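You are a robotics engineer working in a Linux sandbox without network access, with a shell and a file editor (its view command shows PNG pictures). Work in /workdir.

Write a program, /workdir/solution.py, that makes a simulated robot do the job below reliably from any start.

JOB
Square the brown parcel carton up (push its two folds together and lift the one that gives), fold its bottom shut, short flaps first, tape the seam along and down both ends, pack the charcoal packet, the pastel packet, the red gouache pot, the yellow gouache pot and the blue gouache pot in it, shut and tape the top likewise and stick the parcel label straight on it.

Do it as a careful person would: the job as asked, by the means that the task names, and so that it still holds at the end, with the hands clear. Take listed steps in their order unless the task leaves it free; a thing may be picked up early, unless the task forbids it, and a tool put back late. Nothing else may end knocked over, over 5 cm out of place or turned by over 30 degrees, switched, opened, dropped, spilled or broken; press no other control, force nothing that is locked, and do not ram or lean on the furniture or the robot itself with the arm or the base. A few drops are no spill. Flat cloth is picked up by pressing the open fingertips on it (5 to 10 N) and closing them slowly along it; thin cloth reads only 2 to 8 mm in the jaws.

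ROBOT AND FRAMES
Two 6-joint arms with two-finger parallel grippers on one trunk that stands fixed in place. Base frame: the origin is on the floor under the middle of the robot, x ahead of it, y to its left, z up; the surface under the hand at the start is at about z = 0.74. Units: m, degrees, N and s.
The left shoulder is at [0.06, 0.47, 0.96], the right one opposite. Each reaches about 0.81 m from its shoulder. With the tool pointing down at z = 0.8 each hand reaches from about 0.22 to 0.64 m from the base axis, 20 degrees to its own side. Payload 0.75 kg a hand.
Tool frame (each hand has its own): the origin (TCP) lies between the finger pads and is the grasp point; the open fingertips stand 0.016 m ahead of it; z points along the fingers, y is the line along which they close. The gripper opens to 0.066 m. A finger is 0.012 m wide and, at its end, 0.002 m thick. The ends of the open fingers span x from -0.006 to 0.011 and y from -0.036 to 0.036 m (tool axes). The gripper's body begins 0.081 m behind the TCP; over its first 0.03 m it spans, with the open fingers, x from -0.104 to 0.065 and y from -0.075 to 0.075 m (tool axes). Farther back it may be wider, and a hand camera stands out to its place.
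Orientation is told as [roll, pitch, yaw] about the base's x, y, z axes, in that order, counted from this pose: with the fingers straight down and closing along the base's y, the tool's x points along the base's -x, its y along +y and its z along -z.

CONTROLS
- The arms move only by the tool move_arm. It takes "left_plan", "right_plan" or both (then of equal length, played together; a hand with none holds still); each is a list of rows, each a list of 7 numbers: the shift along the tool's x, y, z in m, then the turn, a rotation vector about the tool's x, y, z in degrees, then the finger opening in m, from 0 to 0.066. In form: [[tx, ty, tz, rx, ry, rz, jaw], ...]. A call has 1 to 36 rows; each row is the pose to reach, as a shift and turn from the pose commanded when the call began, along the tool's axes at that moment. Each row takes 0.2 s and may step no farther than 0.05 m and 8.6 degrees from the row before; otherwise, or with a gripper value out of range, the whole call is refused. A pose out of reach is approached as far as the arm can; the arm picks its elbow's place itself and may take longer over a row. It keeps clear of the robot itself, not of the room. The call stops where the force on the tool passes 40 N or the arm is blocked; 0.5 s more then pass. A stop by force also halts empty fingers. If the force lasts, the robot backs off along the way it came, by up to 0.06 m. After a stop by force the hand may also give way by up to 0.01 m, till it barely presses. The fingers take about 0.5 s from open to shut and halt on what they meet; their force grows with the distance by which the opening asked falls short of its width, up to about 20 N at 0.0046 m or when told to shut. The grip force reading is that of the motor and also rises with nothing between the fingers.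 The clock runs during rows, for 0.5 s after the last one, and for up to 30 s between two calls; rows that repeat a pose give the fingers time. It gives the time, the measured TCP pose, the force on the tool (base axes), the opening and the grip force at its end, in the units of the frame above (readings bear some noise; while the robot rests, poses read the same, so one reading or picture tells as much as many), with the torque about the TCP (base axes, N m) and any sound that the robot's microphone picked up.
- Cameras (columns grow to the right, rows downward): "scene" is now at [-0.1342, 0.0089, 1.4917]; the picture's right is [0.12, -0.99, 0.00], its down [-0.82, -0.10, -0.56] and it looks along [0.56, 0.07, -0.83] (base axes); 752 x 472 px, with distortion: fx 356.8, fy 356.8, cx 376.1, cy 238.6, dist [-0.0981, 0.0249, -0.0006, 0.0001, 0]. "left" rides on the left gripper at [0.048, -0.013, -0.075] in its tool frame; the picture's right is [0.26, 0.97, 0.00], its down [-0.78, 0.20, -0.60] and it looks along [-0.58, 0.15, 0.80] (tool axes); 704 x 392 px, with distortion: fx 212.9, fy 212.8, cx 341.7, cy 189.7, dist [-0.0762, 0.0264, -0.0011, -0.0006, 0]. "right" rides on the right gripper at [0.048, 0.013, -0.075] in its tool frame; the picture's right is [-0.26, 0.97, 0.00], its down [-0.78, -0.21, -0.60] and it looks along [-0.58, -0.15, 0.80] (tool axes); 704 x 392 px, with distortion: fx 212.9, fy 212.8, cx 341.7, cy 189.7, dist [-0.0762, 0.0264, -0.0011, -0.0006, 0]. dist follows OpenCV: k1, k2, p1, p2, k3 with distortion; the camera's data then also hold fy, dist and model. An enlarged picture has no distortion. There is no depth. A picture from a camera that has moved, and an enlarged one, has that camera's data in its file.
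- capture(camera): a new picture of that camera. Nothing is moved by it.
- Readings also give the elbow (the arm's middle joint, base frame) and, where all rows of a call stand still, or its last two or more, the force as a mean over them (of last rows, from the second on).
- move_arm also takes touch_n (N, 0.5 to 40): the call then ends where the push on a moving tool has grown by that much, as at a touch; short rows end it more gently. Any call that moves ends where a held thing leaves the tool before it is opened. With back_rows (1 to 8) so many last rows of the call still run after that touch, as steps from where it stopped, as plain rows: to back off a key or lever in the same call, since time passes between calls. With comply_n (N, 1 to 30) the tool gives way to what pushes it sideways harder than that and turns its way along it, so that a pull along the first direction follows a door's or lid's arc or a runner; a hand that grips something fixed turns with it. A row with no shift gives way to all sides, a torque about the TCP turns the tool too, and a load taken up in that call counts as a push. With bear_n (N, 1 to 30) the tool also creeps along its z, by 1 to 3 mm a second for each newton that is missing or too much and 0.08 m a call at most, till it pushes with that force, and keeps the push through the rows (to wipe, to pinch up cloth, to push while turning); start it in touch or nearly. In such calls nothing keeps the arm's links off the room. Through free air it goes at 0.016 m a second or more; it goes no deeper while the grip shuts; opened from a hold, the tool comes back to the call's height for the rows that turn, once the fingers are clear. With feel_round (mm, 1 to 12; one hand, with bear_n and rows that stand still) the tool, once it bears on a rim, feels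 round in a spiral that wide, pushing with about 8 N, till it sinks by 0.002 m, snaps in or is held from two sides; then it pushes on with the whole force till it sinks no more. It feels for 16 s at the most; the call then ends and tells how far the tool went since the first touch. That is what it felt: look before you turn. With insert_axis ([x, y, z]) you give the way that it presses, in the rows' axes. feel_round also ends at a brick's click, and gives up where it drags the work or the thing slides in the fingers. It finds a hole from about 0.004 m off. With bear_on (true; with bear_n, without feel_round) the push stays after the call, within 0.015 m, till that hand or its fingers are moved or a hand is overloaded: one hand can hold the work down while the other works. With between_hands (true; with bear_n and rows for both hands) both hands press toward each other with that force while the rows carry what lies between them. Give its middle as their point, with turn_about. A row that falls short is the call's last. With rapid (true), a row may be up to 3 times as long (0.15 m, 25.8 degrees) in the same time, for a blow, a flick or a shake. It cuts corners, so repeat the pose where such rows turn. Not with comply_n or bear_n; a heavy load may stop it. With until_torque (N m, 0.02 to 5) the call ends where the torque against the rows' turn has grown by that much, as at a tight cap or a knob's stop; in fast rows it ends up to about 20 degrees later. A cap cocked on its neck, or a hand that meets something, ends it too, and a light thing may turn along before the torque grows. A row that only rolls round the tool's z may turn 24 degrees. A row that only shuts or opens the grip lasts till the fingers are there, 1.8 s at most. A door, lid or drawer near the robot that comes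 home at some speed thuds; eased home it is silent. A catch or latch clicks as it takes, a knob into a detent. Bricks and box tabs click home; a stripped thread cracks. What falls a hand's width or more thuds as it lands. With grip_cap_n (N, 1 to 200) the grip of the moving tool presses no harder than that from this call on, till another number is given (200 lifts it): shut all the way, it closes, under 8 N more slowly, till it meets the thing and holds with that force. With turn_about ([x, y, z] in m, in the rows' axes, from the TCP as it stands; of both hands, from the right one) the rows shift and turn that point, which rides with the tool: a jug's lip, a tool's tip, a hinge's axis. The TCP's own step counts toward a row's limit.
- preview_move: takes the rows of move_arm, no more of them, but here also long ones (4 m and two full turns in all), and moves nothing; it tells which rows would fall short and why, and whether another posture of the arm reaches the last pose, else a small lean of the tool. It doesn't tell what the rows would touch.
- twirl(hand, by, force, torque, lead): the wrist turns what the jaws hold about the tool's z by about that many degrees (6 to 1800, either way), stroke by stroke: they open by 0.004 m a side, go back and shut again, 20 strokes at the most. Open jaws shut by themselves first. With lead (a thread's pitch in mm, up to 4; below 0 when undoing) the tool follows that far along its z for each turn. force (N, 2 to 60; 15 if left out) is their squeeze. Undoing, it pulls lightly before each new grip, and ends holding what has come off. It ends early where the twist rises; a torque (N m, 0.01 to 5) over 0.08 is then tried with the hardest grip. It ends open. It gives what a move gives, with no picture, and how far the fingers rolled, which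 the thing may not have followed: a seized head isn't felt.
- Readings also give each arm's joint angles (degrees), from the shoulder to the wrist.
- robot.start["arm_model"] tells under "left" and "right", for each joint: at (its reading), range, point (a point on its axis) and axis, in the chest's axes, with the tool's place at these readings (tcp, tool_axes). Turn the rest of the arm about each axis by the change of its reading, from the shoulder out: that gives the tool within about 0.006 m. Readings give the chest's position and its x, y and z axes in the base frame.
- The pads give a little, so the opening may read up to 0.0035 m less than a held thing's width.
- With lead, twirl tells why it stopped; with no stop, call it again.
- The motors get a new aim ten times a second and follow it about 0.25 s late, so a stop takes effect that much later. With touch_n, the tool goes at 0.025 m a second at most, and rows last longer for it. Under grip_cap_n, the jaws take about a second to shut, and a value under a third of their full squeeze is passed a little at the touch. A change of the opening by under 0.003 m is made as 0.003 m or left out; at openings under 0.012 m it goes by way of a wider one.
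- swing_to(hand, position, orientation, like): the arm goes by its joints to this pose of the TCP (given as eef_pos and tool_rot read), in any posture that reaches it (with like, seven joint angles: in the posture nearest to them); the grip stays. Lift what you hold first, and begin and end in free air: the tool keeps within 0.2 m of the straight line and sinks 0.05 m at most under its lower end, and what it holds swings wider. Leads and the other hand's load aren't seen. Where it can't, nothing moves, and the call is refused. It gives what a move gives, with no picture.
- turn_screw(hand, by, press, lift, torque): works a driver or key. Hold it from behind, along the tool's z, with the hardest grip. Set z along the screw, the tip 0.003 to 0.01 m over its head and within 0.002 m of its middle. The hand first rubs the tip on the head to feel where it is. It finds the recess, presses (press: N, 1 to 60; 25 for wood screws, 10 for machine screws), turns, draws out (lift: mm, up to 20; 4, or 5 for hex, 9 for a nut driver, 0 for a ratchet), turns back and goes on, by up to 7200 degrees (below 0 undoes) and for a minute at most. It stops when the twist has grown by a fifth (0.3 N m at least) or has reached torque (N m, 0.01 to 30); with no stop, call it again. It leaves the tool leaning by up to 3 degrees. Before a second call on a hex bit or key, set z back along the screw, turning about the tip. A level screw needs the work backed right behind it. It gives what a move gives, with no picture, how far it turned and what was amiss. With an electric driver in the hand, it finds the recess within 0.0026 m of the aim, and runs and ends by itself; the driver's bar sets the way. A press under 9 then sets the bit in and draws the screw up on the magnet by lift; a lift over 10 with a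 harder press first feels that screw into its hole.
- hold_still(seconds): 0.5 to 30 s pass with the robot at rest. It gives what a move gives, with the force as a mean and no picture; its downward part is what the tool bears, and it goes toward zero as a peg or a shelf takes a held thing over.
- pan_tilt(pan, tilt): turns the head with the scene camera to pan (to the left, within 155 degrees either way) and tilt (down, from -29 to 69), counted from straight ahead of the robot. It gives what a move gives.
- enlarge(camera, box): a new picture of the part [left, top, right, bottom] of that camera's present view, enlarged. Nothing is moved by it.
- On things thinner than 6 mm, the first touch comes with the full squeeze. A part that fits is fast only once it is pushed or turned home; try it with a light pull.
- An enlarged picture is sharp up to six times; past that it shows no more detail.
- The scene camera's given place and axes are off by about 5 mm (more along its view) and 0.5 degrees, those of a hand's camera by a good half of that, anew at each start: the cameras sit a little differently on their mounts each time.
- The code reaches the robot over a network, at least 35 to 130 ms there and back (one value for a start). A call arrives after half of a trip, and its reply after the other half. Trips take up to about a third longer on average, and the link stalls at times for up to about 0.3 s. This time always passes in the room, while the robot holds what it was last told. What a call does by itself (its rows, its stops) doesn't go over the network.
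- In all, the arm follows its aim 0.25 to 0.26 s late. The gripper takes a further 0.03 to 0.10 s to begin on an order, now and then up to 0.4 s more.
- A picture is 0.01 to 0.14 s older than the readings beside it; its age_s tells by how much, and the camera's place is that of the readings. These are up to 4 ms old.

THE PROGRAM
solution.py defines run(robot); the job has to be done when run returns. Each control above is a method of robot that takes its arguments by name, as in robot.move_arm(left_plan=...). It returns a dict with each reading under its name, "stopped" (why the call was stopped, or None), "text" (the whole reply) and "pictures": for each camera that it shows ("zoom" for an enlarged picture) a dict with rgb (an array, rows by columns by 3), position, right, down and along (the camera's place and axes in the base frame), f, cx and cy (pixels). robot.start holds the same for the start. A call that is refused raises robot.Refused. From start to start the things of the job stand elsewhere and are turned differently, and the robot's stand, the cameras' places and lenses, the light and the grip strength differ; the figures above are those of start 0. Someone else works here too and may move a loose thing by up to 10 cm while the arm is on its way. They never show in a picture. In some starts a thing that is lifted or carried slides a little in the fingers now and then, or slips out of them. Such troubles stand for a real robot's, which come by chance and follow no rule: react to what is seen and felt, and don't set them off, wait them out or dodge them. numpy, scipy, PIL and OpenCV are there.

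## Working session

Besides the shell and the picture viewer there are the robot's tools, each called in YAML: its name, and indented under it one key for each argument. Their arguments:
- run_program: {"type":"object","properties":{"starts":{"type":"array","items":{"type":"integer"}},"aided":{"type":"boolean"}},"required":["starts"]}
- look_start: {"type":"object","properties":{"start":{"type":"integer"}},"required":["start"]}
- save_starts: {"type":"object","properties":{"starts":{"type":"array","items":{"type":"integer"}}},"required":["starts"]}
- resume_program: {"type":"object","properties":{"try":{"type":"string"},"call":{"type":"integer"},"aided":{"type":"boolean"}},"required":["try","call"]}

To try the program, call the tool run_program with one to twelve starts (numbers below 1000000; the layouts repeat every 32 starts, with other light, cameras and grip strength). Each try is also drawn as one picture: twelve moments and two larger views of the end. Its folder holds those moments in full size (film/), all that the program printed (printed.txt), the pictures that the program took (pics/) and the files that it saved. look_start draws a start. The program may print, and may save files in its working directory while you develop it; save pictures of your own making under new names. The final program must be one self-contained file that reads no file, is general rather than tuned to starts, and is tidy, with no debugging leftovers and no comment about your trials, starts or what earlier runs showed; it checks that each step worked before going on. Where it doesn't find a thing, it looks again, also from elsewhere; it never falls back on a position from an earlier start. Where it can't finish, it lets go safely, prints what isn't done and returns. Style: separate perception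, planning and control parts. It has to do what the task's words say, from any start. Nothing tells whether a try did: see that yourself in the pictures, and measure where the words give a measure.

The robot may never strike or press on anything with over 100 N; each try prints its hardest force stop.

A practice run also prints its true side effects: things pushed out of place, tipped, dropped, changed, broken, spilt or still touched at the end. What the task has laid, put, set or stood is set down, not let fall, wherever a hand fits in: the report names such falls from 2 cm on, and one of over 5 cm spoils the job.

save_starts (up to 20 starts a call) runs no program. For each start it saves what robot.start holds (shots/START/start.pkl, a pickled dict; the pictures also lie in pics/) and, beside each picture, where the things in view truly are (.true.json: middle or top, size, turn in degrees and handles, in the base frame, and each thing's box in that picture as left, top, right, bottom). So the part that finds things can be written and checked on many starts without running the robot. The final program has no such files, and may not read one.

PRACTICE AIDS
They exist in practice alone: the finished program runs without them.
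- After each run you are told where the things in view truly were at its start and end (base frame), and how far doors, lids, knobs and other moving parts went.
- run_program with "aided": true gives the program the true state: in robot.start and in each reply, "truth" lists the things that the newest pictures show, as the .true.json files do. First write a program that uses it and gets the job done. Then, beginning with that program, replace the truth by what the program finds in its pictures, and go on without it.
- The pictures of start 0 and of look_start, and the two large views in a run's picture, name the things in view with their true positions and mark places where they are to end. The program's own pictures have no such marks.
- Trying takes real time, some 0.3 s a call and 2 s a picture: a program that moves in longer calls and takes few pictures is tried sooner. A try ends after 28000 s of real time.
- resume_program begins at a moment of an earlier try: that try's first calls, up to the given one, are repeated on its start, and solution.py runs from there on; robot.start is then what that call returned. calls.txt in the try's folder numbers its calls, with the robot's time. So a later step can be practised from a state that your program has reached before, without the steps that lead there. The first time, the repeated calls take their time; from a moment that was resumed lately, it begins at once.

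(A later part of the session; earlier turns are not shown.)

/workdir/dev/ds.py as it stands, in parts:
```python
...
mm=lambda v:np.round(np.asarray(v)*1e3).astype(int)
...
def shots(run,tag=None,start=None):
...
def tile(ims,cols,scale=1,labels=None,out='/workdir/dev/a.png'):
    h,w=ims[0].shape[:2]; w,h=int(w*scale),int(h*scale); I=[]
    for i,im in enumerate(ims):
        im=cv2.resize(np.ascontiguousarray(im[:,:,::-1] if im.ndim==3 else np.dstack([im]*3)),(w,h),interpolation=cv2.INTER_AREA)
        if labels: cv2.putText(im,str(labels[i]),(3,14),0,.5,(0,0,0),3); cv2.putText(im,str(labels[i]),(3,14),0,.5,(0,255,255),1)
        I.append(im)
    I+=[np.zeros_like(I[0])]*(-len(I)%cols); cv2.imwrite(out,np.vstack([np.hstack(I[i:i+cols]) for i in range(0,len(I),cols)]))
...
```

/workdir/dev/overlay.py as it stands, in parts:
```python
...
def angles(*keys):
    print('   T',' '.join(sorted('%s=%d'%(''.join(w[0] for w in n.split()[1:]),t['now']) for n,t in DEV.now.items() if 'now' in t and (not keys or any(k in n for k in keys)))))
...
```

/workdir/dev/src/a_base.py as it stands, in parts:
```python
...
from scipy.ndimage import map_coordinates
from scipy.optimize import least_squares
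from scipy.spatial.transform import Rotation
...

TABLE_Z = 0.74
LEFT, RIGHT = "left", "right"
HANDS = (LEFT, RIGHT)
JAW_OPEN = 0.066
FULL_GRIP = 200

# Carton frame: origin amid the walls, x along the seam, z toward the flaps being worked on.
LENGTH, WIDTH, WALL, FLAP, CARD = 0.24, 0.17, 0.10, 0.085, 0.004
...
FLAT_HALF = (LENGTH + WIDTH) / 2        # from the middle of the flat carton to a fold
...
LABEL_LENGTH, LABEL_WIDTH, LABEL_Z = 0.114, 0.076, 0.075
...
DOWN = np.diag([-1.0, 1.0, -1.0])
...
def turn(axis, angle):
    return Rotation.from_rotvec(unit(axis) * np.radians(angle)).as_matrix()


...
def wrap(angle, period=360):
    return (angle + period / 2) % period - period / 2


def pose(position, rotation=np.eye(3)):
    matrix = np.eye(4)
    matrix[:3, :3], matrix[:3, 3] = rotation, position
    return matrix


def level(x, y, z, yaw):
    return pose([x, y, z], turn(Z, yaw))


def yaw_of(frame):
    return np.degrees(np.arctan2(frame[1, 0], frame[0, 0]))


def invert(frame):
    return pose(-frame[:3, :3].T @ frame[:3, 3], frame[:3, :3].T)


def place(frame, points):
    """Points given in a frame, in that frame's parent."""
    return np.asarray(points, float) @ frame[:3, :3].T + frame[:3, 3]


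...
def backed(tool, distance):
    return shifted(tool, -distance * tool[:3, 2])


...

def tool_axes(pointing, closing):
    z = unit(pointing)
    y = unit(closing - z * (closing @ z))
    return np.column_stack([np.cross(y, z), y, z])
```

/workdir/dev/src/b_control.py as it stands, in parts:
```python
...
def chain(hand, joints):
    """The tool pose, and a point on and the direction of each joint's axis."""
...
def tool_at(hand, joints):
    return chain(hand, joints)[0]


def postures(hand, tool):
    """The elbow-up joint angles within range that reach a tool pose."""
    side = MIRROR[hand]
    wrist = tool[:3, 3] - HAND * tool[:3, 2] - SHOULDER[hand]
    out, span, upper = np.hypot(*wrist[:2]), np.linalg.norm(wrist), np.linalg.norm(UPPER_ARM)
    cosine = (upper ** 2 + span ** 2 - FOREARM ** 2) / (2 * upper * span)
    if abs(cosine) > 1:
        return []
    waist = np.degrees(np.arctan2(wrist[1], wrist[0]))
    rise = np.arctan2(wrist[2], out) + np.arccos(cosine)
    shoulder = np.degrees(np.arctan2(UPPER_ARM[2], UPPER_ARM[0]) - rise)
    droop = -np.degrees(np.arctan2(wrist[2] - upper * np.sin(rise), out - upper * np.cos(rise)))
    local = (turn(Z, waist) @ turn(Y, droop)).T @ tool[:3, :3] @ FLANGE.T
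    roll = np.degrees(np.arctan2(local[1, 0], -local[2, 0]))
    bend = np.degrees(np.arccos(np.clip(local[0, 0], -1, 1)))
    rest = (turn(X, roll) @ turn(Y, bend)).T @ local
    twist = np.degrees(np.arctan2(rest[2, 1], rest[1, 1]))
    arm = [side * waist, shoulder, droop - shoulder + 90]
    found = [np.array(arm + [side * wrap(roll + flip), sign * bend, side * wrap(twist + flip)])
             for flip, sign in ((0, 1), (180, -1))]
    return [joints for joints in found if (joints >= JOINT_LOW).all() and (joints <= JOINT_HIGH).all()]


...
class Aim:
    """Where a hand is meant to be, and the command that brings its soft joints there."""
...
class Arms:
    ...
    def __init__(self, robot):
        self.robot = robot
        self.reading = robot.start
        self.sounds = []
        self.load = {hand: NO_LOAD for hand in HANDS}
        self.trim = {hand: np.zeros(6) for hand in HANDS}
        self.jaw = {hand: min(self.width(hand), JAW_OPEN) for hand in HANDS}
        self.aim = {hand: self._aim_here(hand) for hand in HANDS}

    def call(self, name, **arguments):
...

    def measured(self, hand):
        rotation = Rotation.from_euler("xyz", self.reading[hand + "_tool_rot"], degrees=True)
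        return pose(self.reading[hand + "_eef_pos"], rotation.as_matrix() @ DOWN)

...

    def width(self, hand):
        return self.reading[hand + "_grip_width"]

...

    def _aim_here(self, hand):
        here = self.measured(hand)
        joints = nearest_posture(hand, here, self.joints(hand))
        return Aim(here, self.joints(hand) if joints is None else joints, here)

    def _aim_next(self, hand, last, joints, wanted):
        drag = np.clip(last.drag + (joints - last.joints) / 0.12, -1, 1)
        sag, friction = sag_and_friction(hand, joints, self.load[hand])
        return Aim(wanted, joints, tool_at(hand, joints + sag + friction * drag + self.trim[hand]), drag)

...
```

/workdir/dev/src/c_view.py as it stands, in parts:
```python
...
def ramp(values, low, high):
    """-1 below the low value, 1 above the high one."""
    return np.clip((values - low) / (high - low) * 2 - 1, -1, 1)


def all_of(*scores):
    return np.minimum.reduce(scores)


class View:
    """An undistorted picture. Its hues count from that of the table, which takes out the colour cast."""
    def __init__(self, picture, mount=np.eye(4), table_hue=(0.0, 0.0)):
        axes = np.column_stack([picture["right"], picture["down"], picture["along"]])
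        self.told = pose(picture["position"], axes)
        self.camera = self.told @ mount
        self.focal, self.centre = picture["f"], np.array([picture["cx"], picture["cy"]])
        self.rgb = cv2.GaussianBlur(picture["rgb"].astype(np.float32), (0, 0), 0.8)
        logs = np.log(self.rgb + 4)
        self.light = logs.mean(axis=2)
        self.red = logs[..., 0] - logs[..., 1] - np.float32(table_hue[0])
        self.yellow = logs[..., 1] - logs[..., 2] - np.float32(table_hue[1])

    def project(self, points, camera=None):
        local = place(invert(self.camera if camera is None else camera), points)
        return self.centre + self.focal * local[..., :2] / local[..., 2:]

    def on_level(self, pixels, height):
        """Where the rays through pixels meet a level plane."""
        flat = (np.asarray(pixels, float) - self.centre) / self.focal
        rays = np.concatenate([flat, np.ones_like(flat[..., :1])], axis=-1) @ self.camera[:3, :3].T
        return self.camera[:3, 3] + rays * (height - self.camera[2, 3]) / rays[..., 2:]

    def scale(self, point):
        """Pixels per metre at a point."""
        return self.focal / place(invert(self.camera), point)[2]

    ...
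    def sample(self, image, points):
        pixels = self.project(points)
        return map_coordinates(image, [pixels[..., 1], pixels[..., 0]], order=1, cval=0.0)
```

```bash
cd /workdir && python3 - <<'E'
s=open('dev/src/b_control.py').read()
s=s.replace('''        self.trim = {hand: np.zeros(6) for hand in HANDS}
''','''        self.offset = {hand: np.zeros(6) for hand in HANDS}
        self.trim = {hand: np.zeros(6) for hand in HANDS}
''')
i=s.index('    def measured(self, hand):'); j=s.index('    def width(self')
s=s[:i]+'''    def told(self, hand):
        """The tool pose and the joint angles as the motors read them."""
        rotation = Rotation.from_euler("xyz", self.reading[hand + "_tool_rot"], degrees=True)
        return (pose(self.reading[hand + "_eef_pos"], rotation.as_matrix() @ DOWN),
                np.delete(self.reading[hand + "_joint angles"], 2))

    def measured(self, hand):
        return corrected(hand, *self.told(hand), self.offset[hand])

    def joints(self, hand):
        return self.told(hand)[1] + self.offset[hand]

'''+s[j:]
s=s.replace("return Aim(here, self.joints(hand) if joints is None else joints, here)","return Aim(here, self.joints(hand) if joints is None else joints, self.told(hand)[0])")
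s=s.replace("        return Aim(wanted, joints, tool_at(hand, joints + sag + friction * drag + self.trim[hand]), drag)",
"        command = tool_at(hand, joints - self.offset[hand] + sag + friction * drag + self.trim[hand])\n        return Aim(wanted, joints, command, drag)")
s=s.replace('''    def _aim_here(self''','''    def set_offset(self, hand, offset):
        """Takes on new errors of the joint readings; the hand stays where it is."""
        aim = self.aim[hand]
        aim.joints = aim.joints + offset - self.offset[hand]
        aim.wanted, self.offset[hand] = tool_at(hand, aim.joints), offset

    def _aim_here(self''')
s=s.replace('''def postures(hand, tool):''','''def corrected(hand, tool, joints, offset):
    """The true pose of a tool whose joint readings are off by the given angles."""
    return tool_at(hand, joints + offset) @ invert(tool_at(hand, joints)) @ tool


def postures(hand, tool):''')
open('dev/src/b_control.py','w').write(s)
s=open('dev/src/a_base.py').read()
s=s.replace('''def tool_axes(''','''def block(xs, ys, zs):
    return np.array(list(itertools.product(xs, ys, zs)), float)


def drum(x, y, radius, zs):
    return np.array([[x + radius * cos, y + radius * sin, z]
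                     for cos, sin in map(cos_sin, range(0, 360, 15)) for z in zs])


def tool_axes(''')
s=s.replace('''FULL_GRIP = 200
''','''FULL_GRIP = 200
FINGERTIP = np.array([0.003, 0.0, 0.015])  # midway between the ends of the fingers, in the tool frame
''')
open('dev/src/a_base.py','w').write(s)
E
cat >> dev/src/c_view.py <<'E'


def grey(view):
    return all_of(ramp(-view.yellow, 0.04, 0.12), ramp(-np.abs(view.red - 0.08), -0.26, -0.16),
                  ramp(view.yellow, -0.55, -0.42))


def table_green(view):
    return all_of(ramp(-view.red, -0.14, -0.04), ramp(view.red, -0.26, -0.16), ramp(view.yellow, -0.26, -0.16))


def brown(view):
    return all_of(ramp(view.red, 0.11, 0.21), ramp(view.yellow - view.red, -0.48, -0.36),
                  ramp(-view.yellow, -0.46, -0.36), ramp(view.yellow, -0.12, -0.02))


def red(view):
    return all_of(ramp(view.red - view.yellow, 0.36, 0.52), ramp(view.red, 0.3, 0.4))


def yellow(view):
    return all_of(ramp(view.yellow, 0.2, 0.3), ramp(view.yellow - view.red, -0.06, 0.06))


def blue(view):
    return ramp(-view.yellow, 0.36, 0.5)


def green(view):
    return ramp(-view.red, 0.14, 0.26)


def white(view):
    """Bright paper, with the print on it filled in."""
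    light = cv2.morphologyEx(view.light, cv2.MORPH_CLOSE, np.ones((9, 9), np.uint8))
    ground = np.median(view.light[table_green(view) > 0]) if (table_green(view) > 0).any() else np.median(view.light)
    return all_of(ramp(light - ground, 0.05, 0.45), ramp(-cv2.medianBlur(view.yellow, 5), -0.02, 0.06))


def printed(colour):
    """Evidence for a coloured thing that bears a white or grey label, which counts neither way."""
    return lambda view: np.maximum(colour(view), np.minimum(grey(view), 0))


def refine(view, evidence, solids_at, start, steps):
    """The parameters for which a model's outline takes in the most evidence."""
    def cost(change):
        return -cv2.sumElems(cv2.multiply(evidence, view.mask(solids_at(start + change * steps)), dtype=cv2.CV_32F))[0]

    start, steps = np.asarray(start, float), np.asarray(steps, float)
    change = np.zeros(len(start))
    for size in (1.0, 0.4):
        simplex = change + size * np.vstack([np.zeros(len(start)), np.eye(len(start))])
        change = minimize(cost, change, method="Nelder-Mead",
                          options={"initial_simplex": simplex, "xatol": 0.03, "fatol": np.inf}).x
    return start + change * steps


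def agreement(view, evidence, solids):
    """Which share of a model is in view, and how well that part fits, from -1 to 1."""
    mask = view.mask(solids) > 0
    area = sum(cv2.contourArea(cv2.convexHull(view.project(corners).astype(np.float32))) for corners in solids[:1])
    return (mask & view.seen).sum() / max(mask.sum(), area, 1), evidence[mask].sum() / (np.abs(evidence[mask]).sum() + 1)


def search(view, evidence, solids, height, centre, reach, yaws, cell=0.004):
    """The x, y and yaw at which the plan of the solids best matches the evidence on a level plane."""
    half = int(max(np.linalg.norm(corners[:, :2], axis=1).max() for corners in solids) / cell) + 4
    count = int(reach / cell)
    steps = np.arange(-count - half, count + half + 1) * cell
    grid = np.stack(np.broadcast_arrays(centre[0] + steps, centre[1] + steps[:, None], height), axis=-1)
    plan = view.sample(evidence, grid).astype(np.float32)
    found = []
    for yaw in yaws:
        inside = np.zeros((2 * half + 1,) * 2, np.float32)
        for corners in solids:
            cells = np.round((corners @ turn(Z, yaw).T)[:, :2] / cell + half).astype(np.int32)
            cv2.fillConvexPoly(inside, cv2.convexHull(cells), 1)
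        ring = cv2.dilate(inside, np.ones((7, 7), np.uint8)) - inside
        scores = cv2.matchTemplate(plan, inside - 0.5 * ring, cv2.TM_CCORR)
        _, best, _, (column, row) = cv2.minMaxLoc(scores)
        found.append((best, centre[0] + (column - count) * cell, centre[1] + (row - count) * cell, yaw))
    return np.array(max(found)[1:])


@dataclass(frozen=True, eq=False)
class Thing:
    """Something that lies on a level surface: its convex solids, with the origin at its foot."""
    name: str
    solids: tuple
    colour: object
    foot: float
    yaws: range

    @property
    def size(self):
        return np.ptp(np.vstack(self.solids), axis=0)

    def at(self, frame):
        return [place(frame, corners) for corners in self.solids]


def packet(name, length, height, colour):
    return Thing(name, (block((-length / 2, length / 2), (-0.0225, 0.0225), (0, height)),), colour, BOARD_Z,
                 range(-90, 90, 6))


def pot(name, colour):
    return Thing(name, (drum(0, 0, 0.021, (0, 0.036)), drum(0, 0, 0.019, (0.036, 0.052))), printed(colour), BOARD_Z,
                 range(1))


GOODS = (packet("charcoal packet", 0.14, 0.024, grey), packet("pastel packet", 0.085, 0.022, printed(green)),
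         pot("red gouache pot", red), pot("yellow gouache pot", yellow), pot("blue gouache pot", blue))
FLAT_CARTON = Thing("carton", (block((-FLAT_HALF - 0.002, FLAT_HALF + 0.002), (-0.136, 0.136), (0.004, 0.011)),),
                    brown, TABLE_Z, range(-180, 0, 4))
GUN = Thing("tape gun", (block((-0.153, -0.033), (-0.0265, -0.0045), (0.012, 0.046)), drum(0.036, 0.0085, 0.037, (0.054,))),
            red, TABLE_Z, range(-180, 180, 5))
LABEL = Thing("label", (block((-LABEL_LENGTH / 2, LABEL_LENGTH / 2), (-LABEL_WIDTH / 2, LABEL_WIDTH / 2), (0,)),),
              white, TABLE_Z + LABEL_Z, range(-90, 90, 5))


def locate(view, thing, near, reach):
    """The frame of a thing near a place, or None if the picture does not show it."""
    evidence = view.only_seen(thing.colour(view))
    top = thing.foot + np.vstack(thing.solids)[:, 2].max()
    x, y, yaw = search(view, evidence, thing.solids, top - 0.3 * thing.size[2], near, reach, thing.yaws)
    x, y, yaw = refine(view, evidence, lambda guess: thing.at(level(*guess[:2], thing.foot, guess[2])),
                       [x, y, yaw], [0.006, 0.006, 4.0 * (len(thing.yaws) > 1)])
    frame = level(x, y, thing.foot, yaw)
    share, fit = agreement(view, evidence, thing.at(frame))
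    return frame if share > 0.45 and fit > 0.7 else None


# ======================================================================================
# Perception: the robot itself
# ======================================================================================

DECK = block((0.0, 0.19), (-0.7, 0.7), (0.835,))
HAND_SOLIDS = (block((-0.035, 0.035), (-0.08, 0.08), (-0.19, -0.078)),
               block((-0.108, 0.0), (-0.04, 0.04), (-0.14, -0.078)),
               block((0.0, 0.075), (-0.035, 0.035), (-0.13, -0.06)))
SURVEY_POSTURES = np.array([[37, 41, 75, 25, 69, -149], [53, 34, 61, 61, 83, -159], [33, 34, 112, 94, 92, -144],
                            [58, 40, 67, 47, 68, -79], [31, 33, 90, 65, 61, -9], [52, 36, 83, 86, 26, 45],
                            [40, 19, 115, 78, 39, 58], [48, 24, 77, 21, 83, 19]], float)
MOUNT_SPREAD = np.array([0.0035, 0.0035, 0.006, 0.4, 0.4, 0.4])
OFFSET_SPREAD = np.array([1.0, 0.8, 0.8, 2.5, 2.5, 2.0])


def finger(side, width, length=0.02, margin=0.0):
    """Corners of the end of a finger, in the tool frame."""
    def section(back):
        half, thickness = 0.0052 + 0.24 * back + margin, min(0.0015 + 0.5 * back, 0.028) + margin
        return block((-half, half), side * (width / 2 + np.array([0.0003 - margin, thickness])), (margin - back,))

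    return np.vstack([section(0.0), section(min(length, 0.05)), section(length)]) + FINGERTIP


def robot_solids(hand, joints, width):
    tool, points, _ = chain(hand, joints)
    solids = [place(tool, corners) for corners in HAND_SOLIDS]
    solids += [place(tool, finger(side, width, 0.095, 0.003)) for side in (-1, 1)]
    ends = [points[0], points[2], points[4], backed(tool, 0.15)[:3, 3]]
    cube = block(*[(-0.035, 0.035)] * 3)
    return solids + [np.vstack([first + cube, second + cube]) for first, second in zip(ends, ends[1:])]


def find_fingertips(view, tool, width):
    """Pairs of a point in the tool frame and its pixel, for each fingertip that stands out."""
    darkest, ground = np.percentile(view.rgb[..., 1], [5, 75])
    dark = np.maximum(ramp((ground - view.rgb[..., 1]) / (ground - darkest + 1), 0.3, 0.7),
                      ramp(-view.yellow, 0.06, 0.2)).astype(np.float32)
    reach, play, rim = (np.array([0.035, 0.004, 0.004]) * view.scale(tool[:3, 3])).astype(int)
    masks = [view.mask([place(tool, finger(side, width))]) for side in (-1, 1)]
    both = masks[0] | masks[1]
    left, top, wide, high = cv2.boundingRect(cv2.dilate(both, np.ones((2 * rim + 1,) * 2, np.uint8)))
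    window = np.pad(dark, reach)[top:top + high + 2 * reach, left:left + wide + 2 * reach]
    rows, columns = np.indices(dark.shape)
    scores = []
    for side, mask in zip((-1, 1), masks):
        end, root = view.project(place(tool, FINGERTIP + [[0, side * width / 2, 0], [0, side * width / 2, -0.018]]))
        ahead = (columns - root[0]) * (end - root)[0] + (rows - root[1]) * (end - root)[1] > 0
        ring = cv2.dilate(mask, cv2.getStructuringElement(cv2.MORPH_ELLIPSE, (2 * rim + 1,) * 2)) > both
        template = ((mask.astype(np.float32) - ring) * ahead)[top:top + high, left:left + wide]
        scores.append(cv2.matchTemplate(window, template / (np.abs(template).sum() + 1), cv2.TM_CCORR))
    column, row = cv2.minMaxLoc((scores[0] + scores[1])[play:-play, play:-play])[3]
    found = []
    for side, score in zip((-1, 1), scores):
        _, best, _, spot = cv2.minMaxLoc(score[row:row + 2 * play + 1, column:column + 2 * play + 1])
        point = FINGERTIP + [0, side * width / 2, -0.004]
        if best > 0.6:
            found.append((point, view.project(place(tool, point)) + np.add(spot, (column, row)) - reach))
    return found


class Calibration:
    """Finds the scene camera's mounting error and the errors of the joint readings from the fingertips."""

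    def __init__(self):
        self.sightings, self.touches = [], []
        self.mount, self.offset = self._unpack(np.zeros(18))

    @staticmethod
    def _unpack(values):
        shift, tilt = np.split(values[:6] * MOUNT_SPREAD, 2)
        return (pose(shift, Rotation.from_rotvec(tilt, degrees=True).as_matrix()),
                dict(zip(HANDS, values[6:].reshape(2, 6) * OFFSET_SPREAD)))

    def _misfits(self, values):
        mount, offset = self._unpack(values)
        misfits = []
        for hand, told, point, view, pixel in self.sightings:
            spot = place(corrected(hand, *told, offset[hand]), point)
            misfits += list((view.project(spot, view.told @ mount) - pixel) / view.scale(spot))
        for hand, told, corners, height in self.touches:
            misfits.append(place(corrected(hand, *told, offset[hand]), corners)[:, 2].min() - height)
        return np.r_[np.array(misfits) / 0.0008, values]

    def solve(self):
        """Returns the typical misfit that is left."""
        result = least_squares(self._misfits, np.zeros(18), loss="soft_l1")
        self.mount, self.offset = self._unpack(result.x)
        return 0.0008 * np.median(np.abs(result.fun[:-18]))


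# ======================================================================================
# Perception: looking
# ======================================================================================

HEAD_TILT = 56


class Eyes:
    """Takes the pictures, and finds things in them."""

    def __init__(self, arms):
        self.arms = arms
        self.calibration = Calibration()
        self.table_hue = (0.0, 0.0)
        self.lens = None

    def turn_head(self, pan):
        self.arms.call("pan_tilt", pan=pan, tilt=HEAD_TILT)
        self.lens = self.arms.call("capture", camera="scene")["pictures"]["scene"]

    def look(self, point, radius):
        """An enlarged picture that shows at least so much on every side of a point."""
        whole = View(self.lens)
        flat = (whole.project(point) - whole.centre) / whole.focal
        pixel = whole.centre + whole.focal * flat * (1 + self.lens.get("dist", [0])[0] * min(flat @ flat, 1.5))
        size = np.array(whole.light.shape[::-1])
        half = size * min(radius * whole.scale(point) / size[1], 0.5)
        pixel = np.clip(pixel, half, size - half)
        reply = self.arms.call("enlarge", camera="scene", box=np.r_[pixel - half, pixel + half].astype(int).tolist())
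        view = View(reply["pictures"]["zoom"], self.calibration.mount, self.table_hue)
        view.hide([DECK] + [corners for hand in HANDS
                            for corners in robot_solids(hand, self.arms.joints(hand), self.arms.width(hand))])
        return view

    def learn_table_hue(self):
        self.table_hue = (0.0, 0.0)
        view = self.look(np.array([0.65, 0.15, TABLE_Z]), 0.25)
        spots = block(np.linspace(0.55, 0.85, 30), np.linspace(-0.05, 0.4, 30), (TABLE_Z,))
        self.table_hue = tuple(np.median(view.sample(hue, spots)) for hue in (view.red, view.yellow))

    def sight_fingertips(self, hand):
        tool = self.arms.measured(hand)
        view = self.look(tool[:3, 3], 0.08)
        found = find_fingertips(view, tool, self.arms.width(hand))
        self.calibration.sightings += [(hand, self.arms.told(hand), point, view, pixel) for point, pixel in found]
        return len(found)

    def update_calibration(self):
        misfit = self.calibration.solve()
        for hand in HANDS:
            self.arms.set_offset(hand, self.calibration.offset[hand])
        return misfit

    def spot(self, thing, near, reach):
        """One look for a thing within a distance of a place."""
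        centre = np.array([near[0], near[1], thing.foot])
        return locate(self.look(centre, reach + 0.55 * thing.size.max()), thing, near, reach)
E
python3 - <<'E'
s=open('/workdir/dev/src/c_view.py').read()
s=s.replace('''        self.yellow = logs[..., 1] - logs[..., 2] - np.float32(table_hue[1])
''','''        self.yellow = logs[..., 1] - logs[..., 2] - np.float32(table_hue[1])
        self.seen = np.ones(self.light.shape, bool)

    def hide(self, solids):
        self.seen &= self.mask(solids) == 0

    def only_seen(self, evidence):
        return (evidence * self.seen).astype(np.float32)
''')
open('/workdir/dev/src/c_view.py','w').write(s)
s=open('/workdir/dev/src/a_base.py').read()
s=s.replace("import least_squares","import least_squares, minimize").replace("TABLE_Z = 0.74\n","TABLE_Z, BOARD_Z = 0.74, 0.748\n")
open('/workdir/dev/src/a_base.py','w').write(s)
E
cat > /tmp/b.py <<'E'
exec(open('/workdir/dev/ds.py').read())
import time
def hue(st,run):
    v=View(shots(run,'flat',st)[0]['pic']); P=np.array([[x,y,.74] for x in np.arange(.55,.66,.02) for y in np.arange(-.05,.25,.02)])
    return np.median(v.sample(v.red,P)),np.median(v.sample(v.yellow,P))
ims=[]; t0=time.time()
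for st in [0,1,2,5,6,7,9,10,12,13]:
    S={s['tag']:s for s in shots(42,None,st)}; T=S['gun']['truth']; th=hue(st,42); line='%2d'%st
    for tag,things,near,reach in(('flat',[FLAT_CARTON],[.37,.03],.15),('goods',GOODS,[.4,.42],.22),('gun',[GUN,LABEL],[.38,-.36],.2)):
        v=View(S[tag]['pic'],table_hue=th); v.hide([DECK]); im=S[tag]['pic']['rgb'].copy()
        for t in things:
            F=locate(v,t,near,reach)
            if F is None: line+=' | none '+t.name; continue
            for c in t.at(F): cv2.polylines(im,[cv2.convexHull(v.project(c).round().astype(np.int32))],True,(0,255,255),1)
            n={'tape gun':'red tape gun','label':'parcel label','carton':'carton back wall'}.get(t.name,t.name)
            if n in T:
                c=np.array(T[n]['centre'][:2]); y=T[n].get('yaw',0)
                if t is FLAT_CARTON: y=T['carton inside']['yaw']; c=c-.0845*np.array(cos_sin(y))
                line+=' | %s %s %+.0f %.2f'%(t.name[:3],mm(F[:2,3]-c),wrap(yaw_of(F)-y,90)*(len(t.yaws)>1),agreement(v,v.only_seen(t.colour(v)),t.at(F))[1])
        if st in(0,5,6): ims.append(im)
    print(line)
print(time.time()-t0); tile(ims,3,.68)
E
python3 /tmp/b.py
```

```text
 0 | car [11  2] +1 0.98 | cha [10  6] +2 0.88 | none pastel packet | red [16 10] -0 0.97 | yel [16  7] -0 0.99 | blu [14  7] -0 0.91 | tap [10  1] +1 0.90 | lab [ 6 -1] -1 1.00
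 1 | car [-1  2] +1 0.96 | none charcoal packet | none pastel packet | red [4 3] -0 0.88 | yel [3 3] -0 0.97 | blu [5 3] -0 0.91 | tap [0 2] +1 0.90 | lab [-1  1] -0 1.00
 2 | car [-5  5] +1 0.99 | none charcoal packet | none pastel packet | red [-2 10] -0 0.82 | none yellow gouache pot | blu [ 0 11] -0 0.75 | tap [-5  3] +1 0.90 | lab [-7  0] -0 1.00
 5 | car [2 6] +0 0.93 | none charcoal packet | none pastel packet | red [3 1] -0 0.71 | none yellow gouache pot | none blue gouache pot | tap [1 8] +1 0.84 | lab [0 9] -0 0.97
 6 | car [7 3] +2 0.98 | none charcoal packet | none pastel packet | red [5 4] -0 0.88 | yel [4 5] -0 0.85 | blu [5 5] -0 0.73 | tap [11 -1] +1 0.89 | lab [12 -4] -0 1.00
 7 | car [ 0 -5] +1 0.96 | none charcoal packet | none pastel packet | red [ 0 -6] -0 0.86 | yel [ 1 -7] -0 0.94 | blu [ 2 -6] -0 0.92 | tap [ 3 -2] +1 0.85 | lab [ 2 -4] -1 1.00
 9 | car [ 11 -13] +2 0.98 | none charcoal packet | none pastel packet | red [13 -9] +0 0.95 | yel [13 -9] +0 0.97 | blu [12 -9] +0 0.91 | tap [ 15 -17] +1 0.89 | lab [ 18 -25] -1 1.00
10 | car [6 8] +0 0.95 | none charcoal packet | none pastel packet | red [7 8] -0 0.78 | yel [7 7] -0 0.71 | none blue gouache pot | tap [ 3 11] +0 0.84 | lab [ 1 11] +0 0.99
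12 | car [4 0] +1 0.97 | cha [3 0] -2 0.81 | none pastel packet | red [4 2] +0 0.91 | yel [5 2] +0 0.92 | blu [5 2] +0 0.89 | tap [5 1] -0 0.87 | lab [5 0] +0 1.00
13 | car [4 2] +1 0.95 | cha [4 3] +0 0.80 | none pastel packet | none red gouache pot | none yellow gouache pot | none blue gouache pot | tap [7 5] +1 0.87 | lab [6 5] +0 1.00
16.058401584625244
```

View /workdir/dev/a.png

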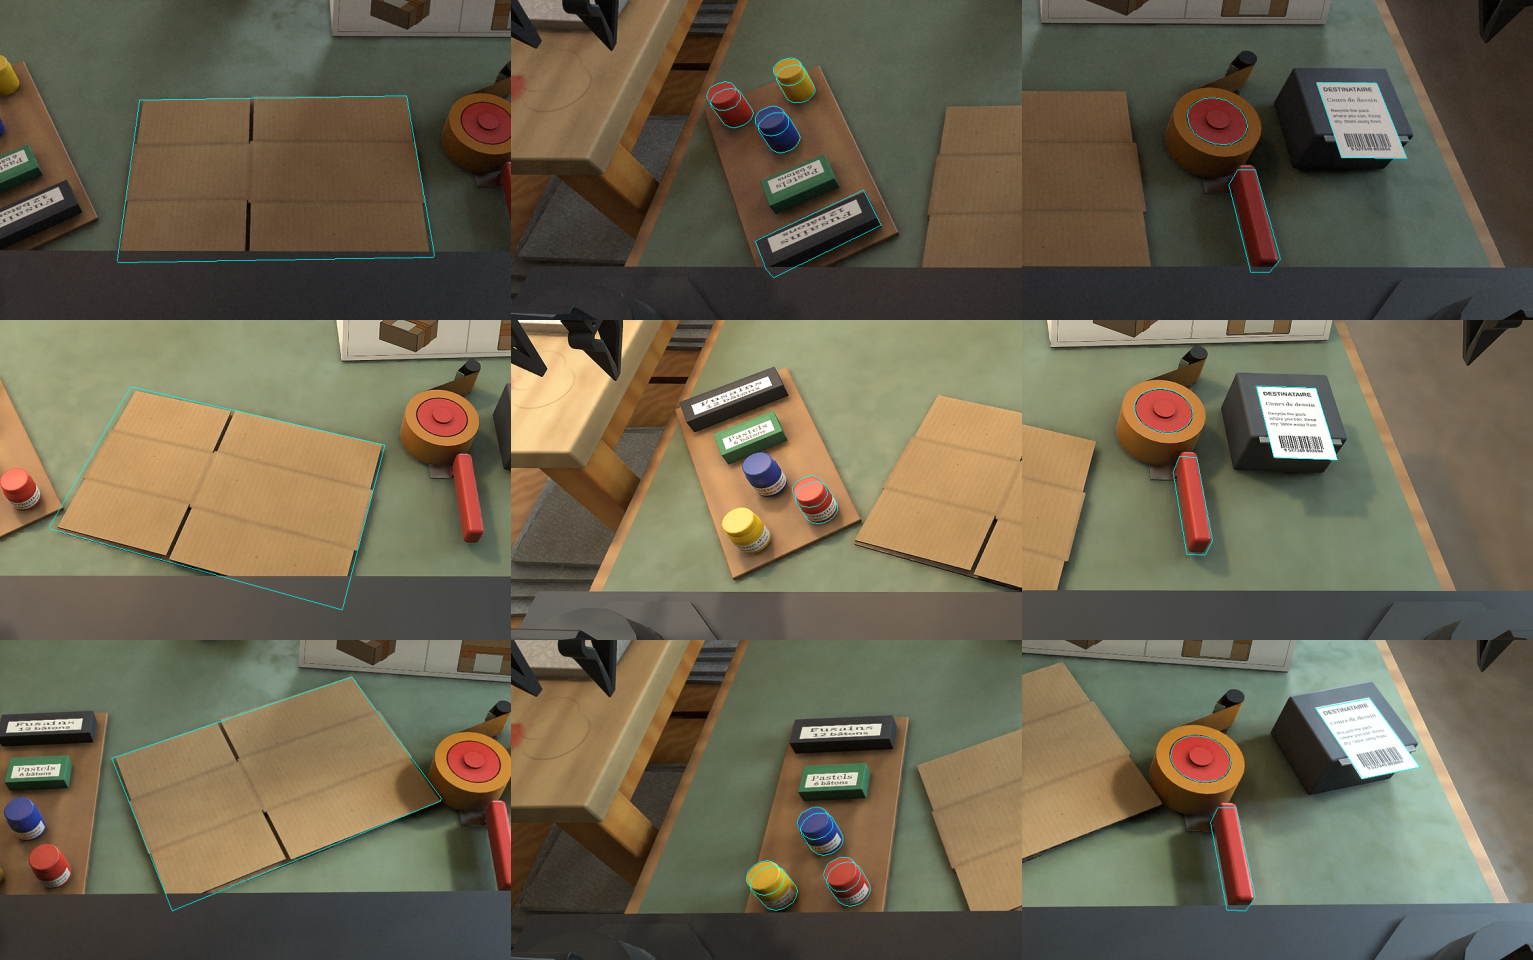

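```bash
cd /workdir && cat >> dev/ds.py <<'E'
def hue(st,run):
    v=View(shots(run,'flat',st)[0]['pic']); P=np.array([[x,y,.74] for x in np.arange(.55,.66,.02) for y in np.arange(-.05,.25,.02)])
    return np.median(v.sample(v.red,P)),np.median(v.sample(v.yellow,P))
g8=lambda e:np.clip(128+127*e,0,255).astype(np.uint8)
def draw(im,v,solids,c=(0,255,255)):
    for s in solids: cv2.polylines(im,[cv2.convexHull(v.project(s).round().astype(np.int32))],True,c,1)
    return im
E
cat > /tmp/b.py <<'E'
exec(open('/workdir/dev/ds.py').read())
ims=[]
for st in (0,5,13):
    s=shots(42,'goods',st)[0]; v=View(s['pic'],table_hue=hue(st,42)); c=np.s_[40:400,220:600]
    ims+=[s['pic']['rgb'][c],g8(v.red[c]),g8(v.yellow[c]),g8(grey(v)[c]),np.dstack([g8(red(v)[c]),g8(np.maximum(green(v),yellow(v))[c]),g8(blue(v)[c])])]
tile(ims,5,.8)
E
python3 /tmp/b.py
```

```text
(no output)
```

View /workdir/dev/a.png

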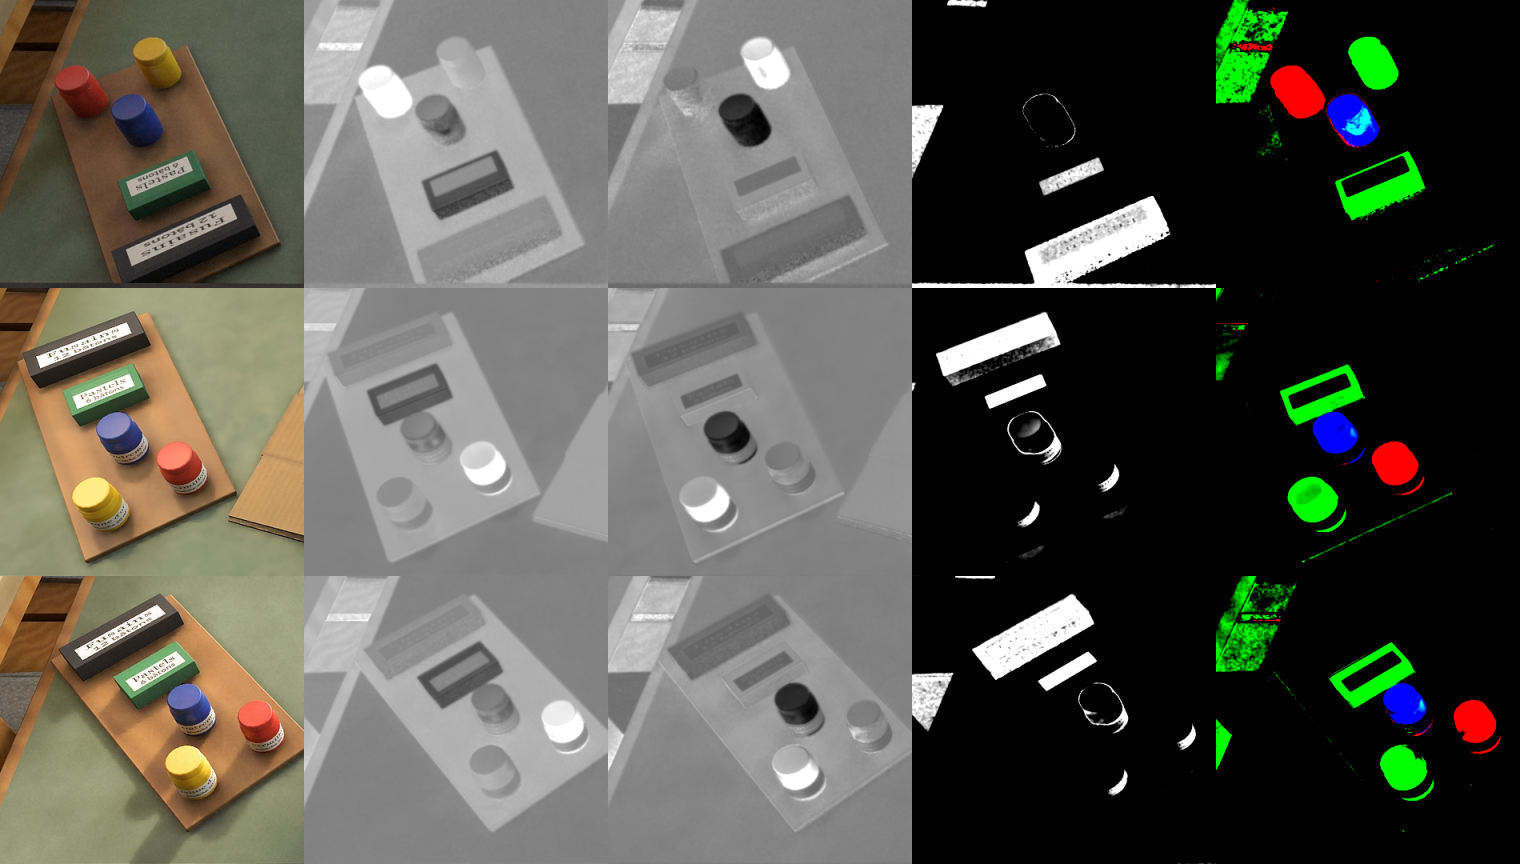

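```bash
cd /workdir && python3 - <<'E'
s=open('dev/src/c_view.py').read()
i=s.index('def white(view):'); j=s.index('def refine(')
s=s[:i]+'''def table_light(view):
    bare = (table_green(view) > 0) & view.seen
    return float(np.median(view.light[bare] if bare.sum() > 500 else view.light))


def black(view):
    """Dark or neutral, as a black thing with a white label is."""
    dark = all_of(ramp(table_light(view) - view.light, 0.6, 1.0), ramp(-np.hypot(view.red, view.yellow), -0.42, -0.3))
    return np.maximum(grey(view), dark)


def white(view):
    """Bright paper, with the print on it filled in."""
    light = cv2.morphologyEx(view.light, cv2.MORPH_CLOSE, np.ones((9, 9), np.uint8))
    return all_of(ramp(light - table_light(view), 0.05, 0.45), ramp(-cv2.medianBlur(view.yellow, 5), -0.02, 0.06))


def against_ground(colour):
    """Evidence for a coloured thing on wood or on the table; print and other things count neither way."""
    return lambda view: np.maximum(colour(view), np.minimum(-np.maximum(brown(view), table_green(view)), 0))


'''+s[j:]
s=s.replace('printed(','against_ground(').replace('0.024, grey)','0.024, black)')
i=s.index('def agreement('); j=s.index('def search(')
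s=s[:i]+'''def agreement(view, evidence, solids):
    """The share of a model that is in view, and the shares of that part which speak for and against it."""
    mask = view.mask(solids) > 0
    area = max(cv2.contourArea(cv2.convexHull(view.project(corners).astype(np.float32))) for corners in solids)
    shown = evidence[mask & view.seen]
    count = max(len(shown), 1)
    return count / max(mask.sum(), area, 1), (shown > 0.2).sum() / count, (shown < -0.2).sum() / count


'''+s[j:]
s=s.replace('''    share, fit = agreement(view, evidence, thing.at(frame))
    return frame if share > 0.45 and fit > 0.7 else None''','''    shown, for_it, against_it = agreement(view, evidence, thing.at(frame))
    return frame if shown > 0.45 and for_it > 0.45 and against_it < 0.2 else None''')
s=s.replace('''    plan = view.sample(evidence, grid).astype(np.float32)
''','''    plan = np.where(np.abs(grid[..., 1]) < TABLE_HALF_WIDTH, view.sample(evidence, grid), -0.5).astype(np.float32)
''')
s=s.replace('''FLAT_CARTON = Thing("carton", (block((-FLAT_HALF - 0.002, FLAT_HALF + 0.002), (-0.136, 0.136), (0.004, 0.011)),),
                    brown, TABLE_Z, range(-180, 0, 4))''','''FLAT_CARTON = Thing("carton", (wedge(FLAT_HALF + 0.002, WALL / 2), wedge(FLAT_HALF - 0.003, WALL / 2 + FLAP)),
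                    brown, TABLE_Z, range(-180, 0, 4))''')
s=s.replace('''GOODS = (''','''def wedge(half_length, half_width):
    """A part of the flat carton, which stands a little off the table toward its right fold."""
    across = (-half_width, half_width)
    return np.vstack([block((-half_length,), across, (0.0, 0.008)), block((half_length,), across, (0.006, 0.014)),
                      block((WIDTH - FLAT_HALF,), across, (0.0, 0.014))])


GOODS = (''')
s=s.replace("block((-0.153, -0.033), (-0.0265, -0.0045), (0.012, 0.046))","block((-0.153, -0.033), (-0.0255, -0.0055), (0.014, 0.044))")
open('dev/src/c_view.py','w').write(s)
s=open('dev/src/a_base.py').read()
s=s.replace("TABLE_Z, BOARD_Z = 0.74, 0.748\n","TABLE_Z, BOARD_Z, TABLE_HALF_WIDTH = 0.74, 0.748, 0.6\n")
open('dev/src/a_base.py','w').write(s)
E
cat > dev/t_things.py <<'E'
exec(open('/workdir/dev/ds.py').read())
ims=[]
for st in [0,1,2,5,6,7,9,10,12,13]:
    S={s['tag']:s for s in shots(42,None,st)}; T=S['gun']['truth']; th=hue(st,42); R=[]
    for tag,things,near,reach in(('flat',[FLAT_CARTON],[.37,.03],.15),('goods',GOODS,[.4,.42],.22),('gun',[GUN,LABEL],[.38,-.36],.2)):
        v=View(S[tag]['pic'],table_hue=th); v.hide([DECK])
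        for t in things:
            F=locate(v,t,near,reach); n={'tape gun':'red tape gun','label':'parcel label','carton':'carton back wall'}.get(t.name,t.name)
            if F is None: print(st,'none',t.name); continue
            if n in T:
                c=np.array(T[n]['centre'][:2]); y=T[n].get('yaw',0)
                if t is FLAT_CARTON: y=T['carton inside']['yaw']; c=c-.0845*np.array(cos_sin(y))
                R.append((t,F,c,y,v,agreement(v,v.only_seen(t.colour(v)),t.at(F))))
    def res(x):
        o=[]
        for t,F,c,y,v,a in R:
            P=F[:3,3]+t.size[2]*.6*Z; v.camera=v.told; px=v.project(P); v.camera=v.told@Calibration._unpack(np.r_[x,np.zeros(12)])[0]; o+=list((v.on_level(px,P[2])[:2]-c)*1e3)
        return np.r_[o,x]
    r=least_squares(res,np.zeros(6)); e=r.fun[:-6].reshape(-1,2)
    print('%2d'%st,' | '.join('%s %+.0f %+.0f %+.0f %d/%d'%(t.name[:3],*d,wrap(yaw_of(F)-y,90)*(len(t.yaws)>1),a[1]*100,a[2]*100) for (t,F,c,y,v,a),d in zip(R,e)))
E
python3 dev/t_things.py
```

```text
 0 car +1 +1 +0 99/0 | cha -2 -1 +0 95/2 | pas -1 -0 +1 59/13 | red +0 +0 -0 97/1 | yel +0 -1 -0 98/0 | blu +1 +0 -0 91/0 | tap +1 +0 +1 98/1 | lab -1 -0 -1 99/0
1 none pastel packet
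 1 car -1 +1 +0 99/0 | cha -2 -1 -0 89/6 | red +1 -0 -0 92/3 | yel -0 -0 -0 97/0 | blu +1 +0 -0 89/0 | tap +1 +0 +1 98/1 | lab -0 -0 -0 99/0
2 none pastel packet
 2 car -1 -0 +0 99/0 | cha -1 +0 -1 90/6 | red +0 +0 -0 81/8 | yel +0 +0 -0 81/13 | blu +1 +0 -0 71/8 | tap +1 +0 +1 98/1 | lab -1 -1 -0 99/0
5 none pastel packet
 5 car -2 -1 +0 97/1 | cha -1 -2 +1 93/4 | red +0 +0 -0 74/15 | yel -0 -0 -0 76/14 | blu +2 +2 -0 68/11 | tap +0 +1 +1 95/4 | lab +1 +0 -0 97/1
6 none pastel packet
 6 car -2 +1 +1 99/0 | cha +0 -0 -2 87/9 | red +0 +0 -0 83/5 | yel -0 +0 -0 87/6 | blu +0 -0 -0 68/8 | tap +1 -0 +2 97/1 | lab -0 -0 -0 99/0
7 none pastel packet
 7 car -2 +1 +0 98/0 | cha -2 -1 +0 92/5 | red +0 -0 -0 91/3 | yel +1 -1 -0 96/2 | blu +2 +1 -0 88/0 | tap +1 +1 +1 95/3 | lab +0 -0 -1 88/0
 9 car +0 +0 +1 99/0 | cha -2 -0 -0 91/5 | pas +1 -0 -3 54/16 | red -1 -1 +0 93/1 | yel +0 -0 +0 96/0 | blu +1 +0 +0 88/1 | tap +0 +1 +2 98/1 | lab -0 -1 +0 100/0
10 car +0 +2 -0 98/1 | cha -1 -0 -0 82/9 | pas +0 -0 -1 53/18 | red +0 -0 -0 80/9 | yel -0 -1 -0 82/10 | blu +1 +0 -0 67/11 | tap -0 +0 +1 95/4 | lab -0 -1 +0 98/1
12 none pastel packet
12 car +0 +0 +0 99/0 | cha -3 -1 -0 94/2 | red +0 -0 +0 90/3 | yel +1 +0 +0 93/3 | blu +1 +1 +0 84/4 | tap +1 +1 +1 97/2 | lab -1 -0 +0 99/0
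13 none pastel packet
13 car -1 +0 +1 98/1 | cha -1 -1 +1 92/5 | red +1 -0 -0 73/12 | yel -1 +1 -0 75/11 | blu +2 +1 -0 66/15 | tap +1 -0 +2 96/2 | lab -0 -0 +0 99/0
```

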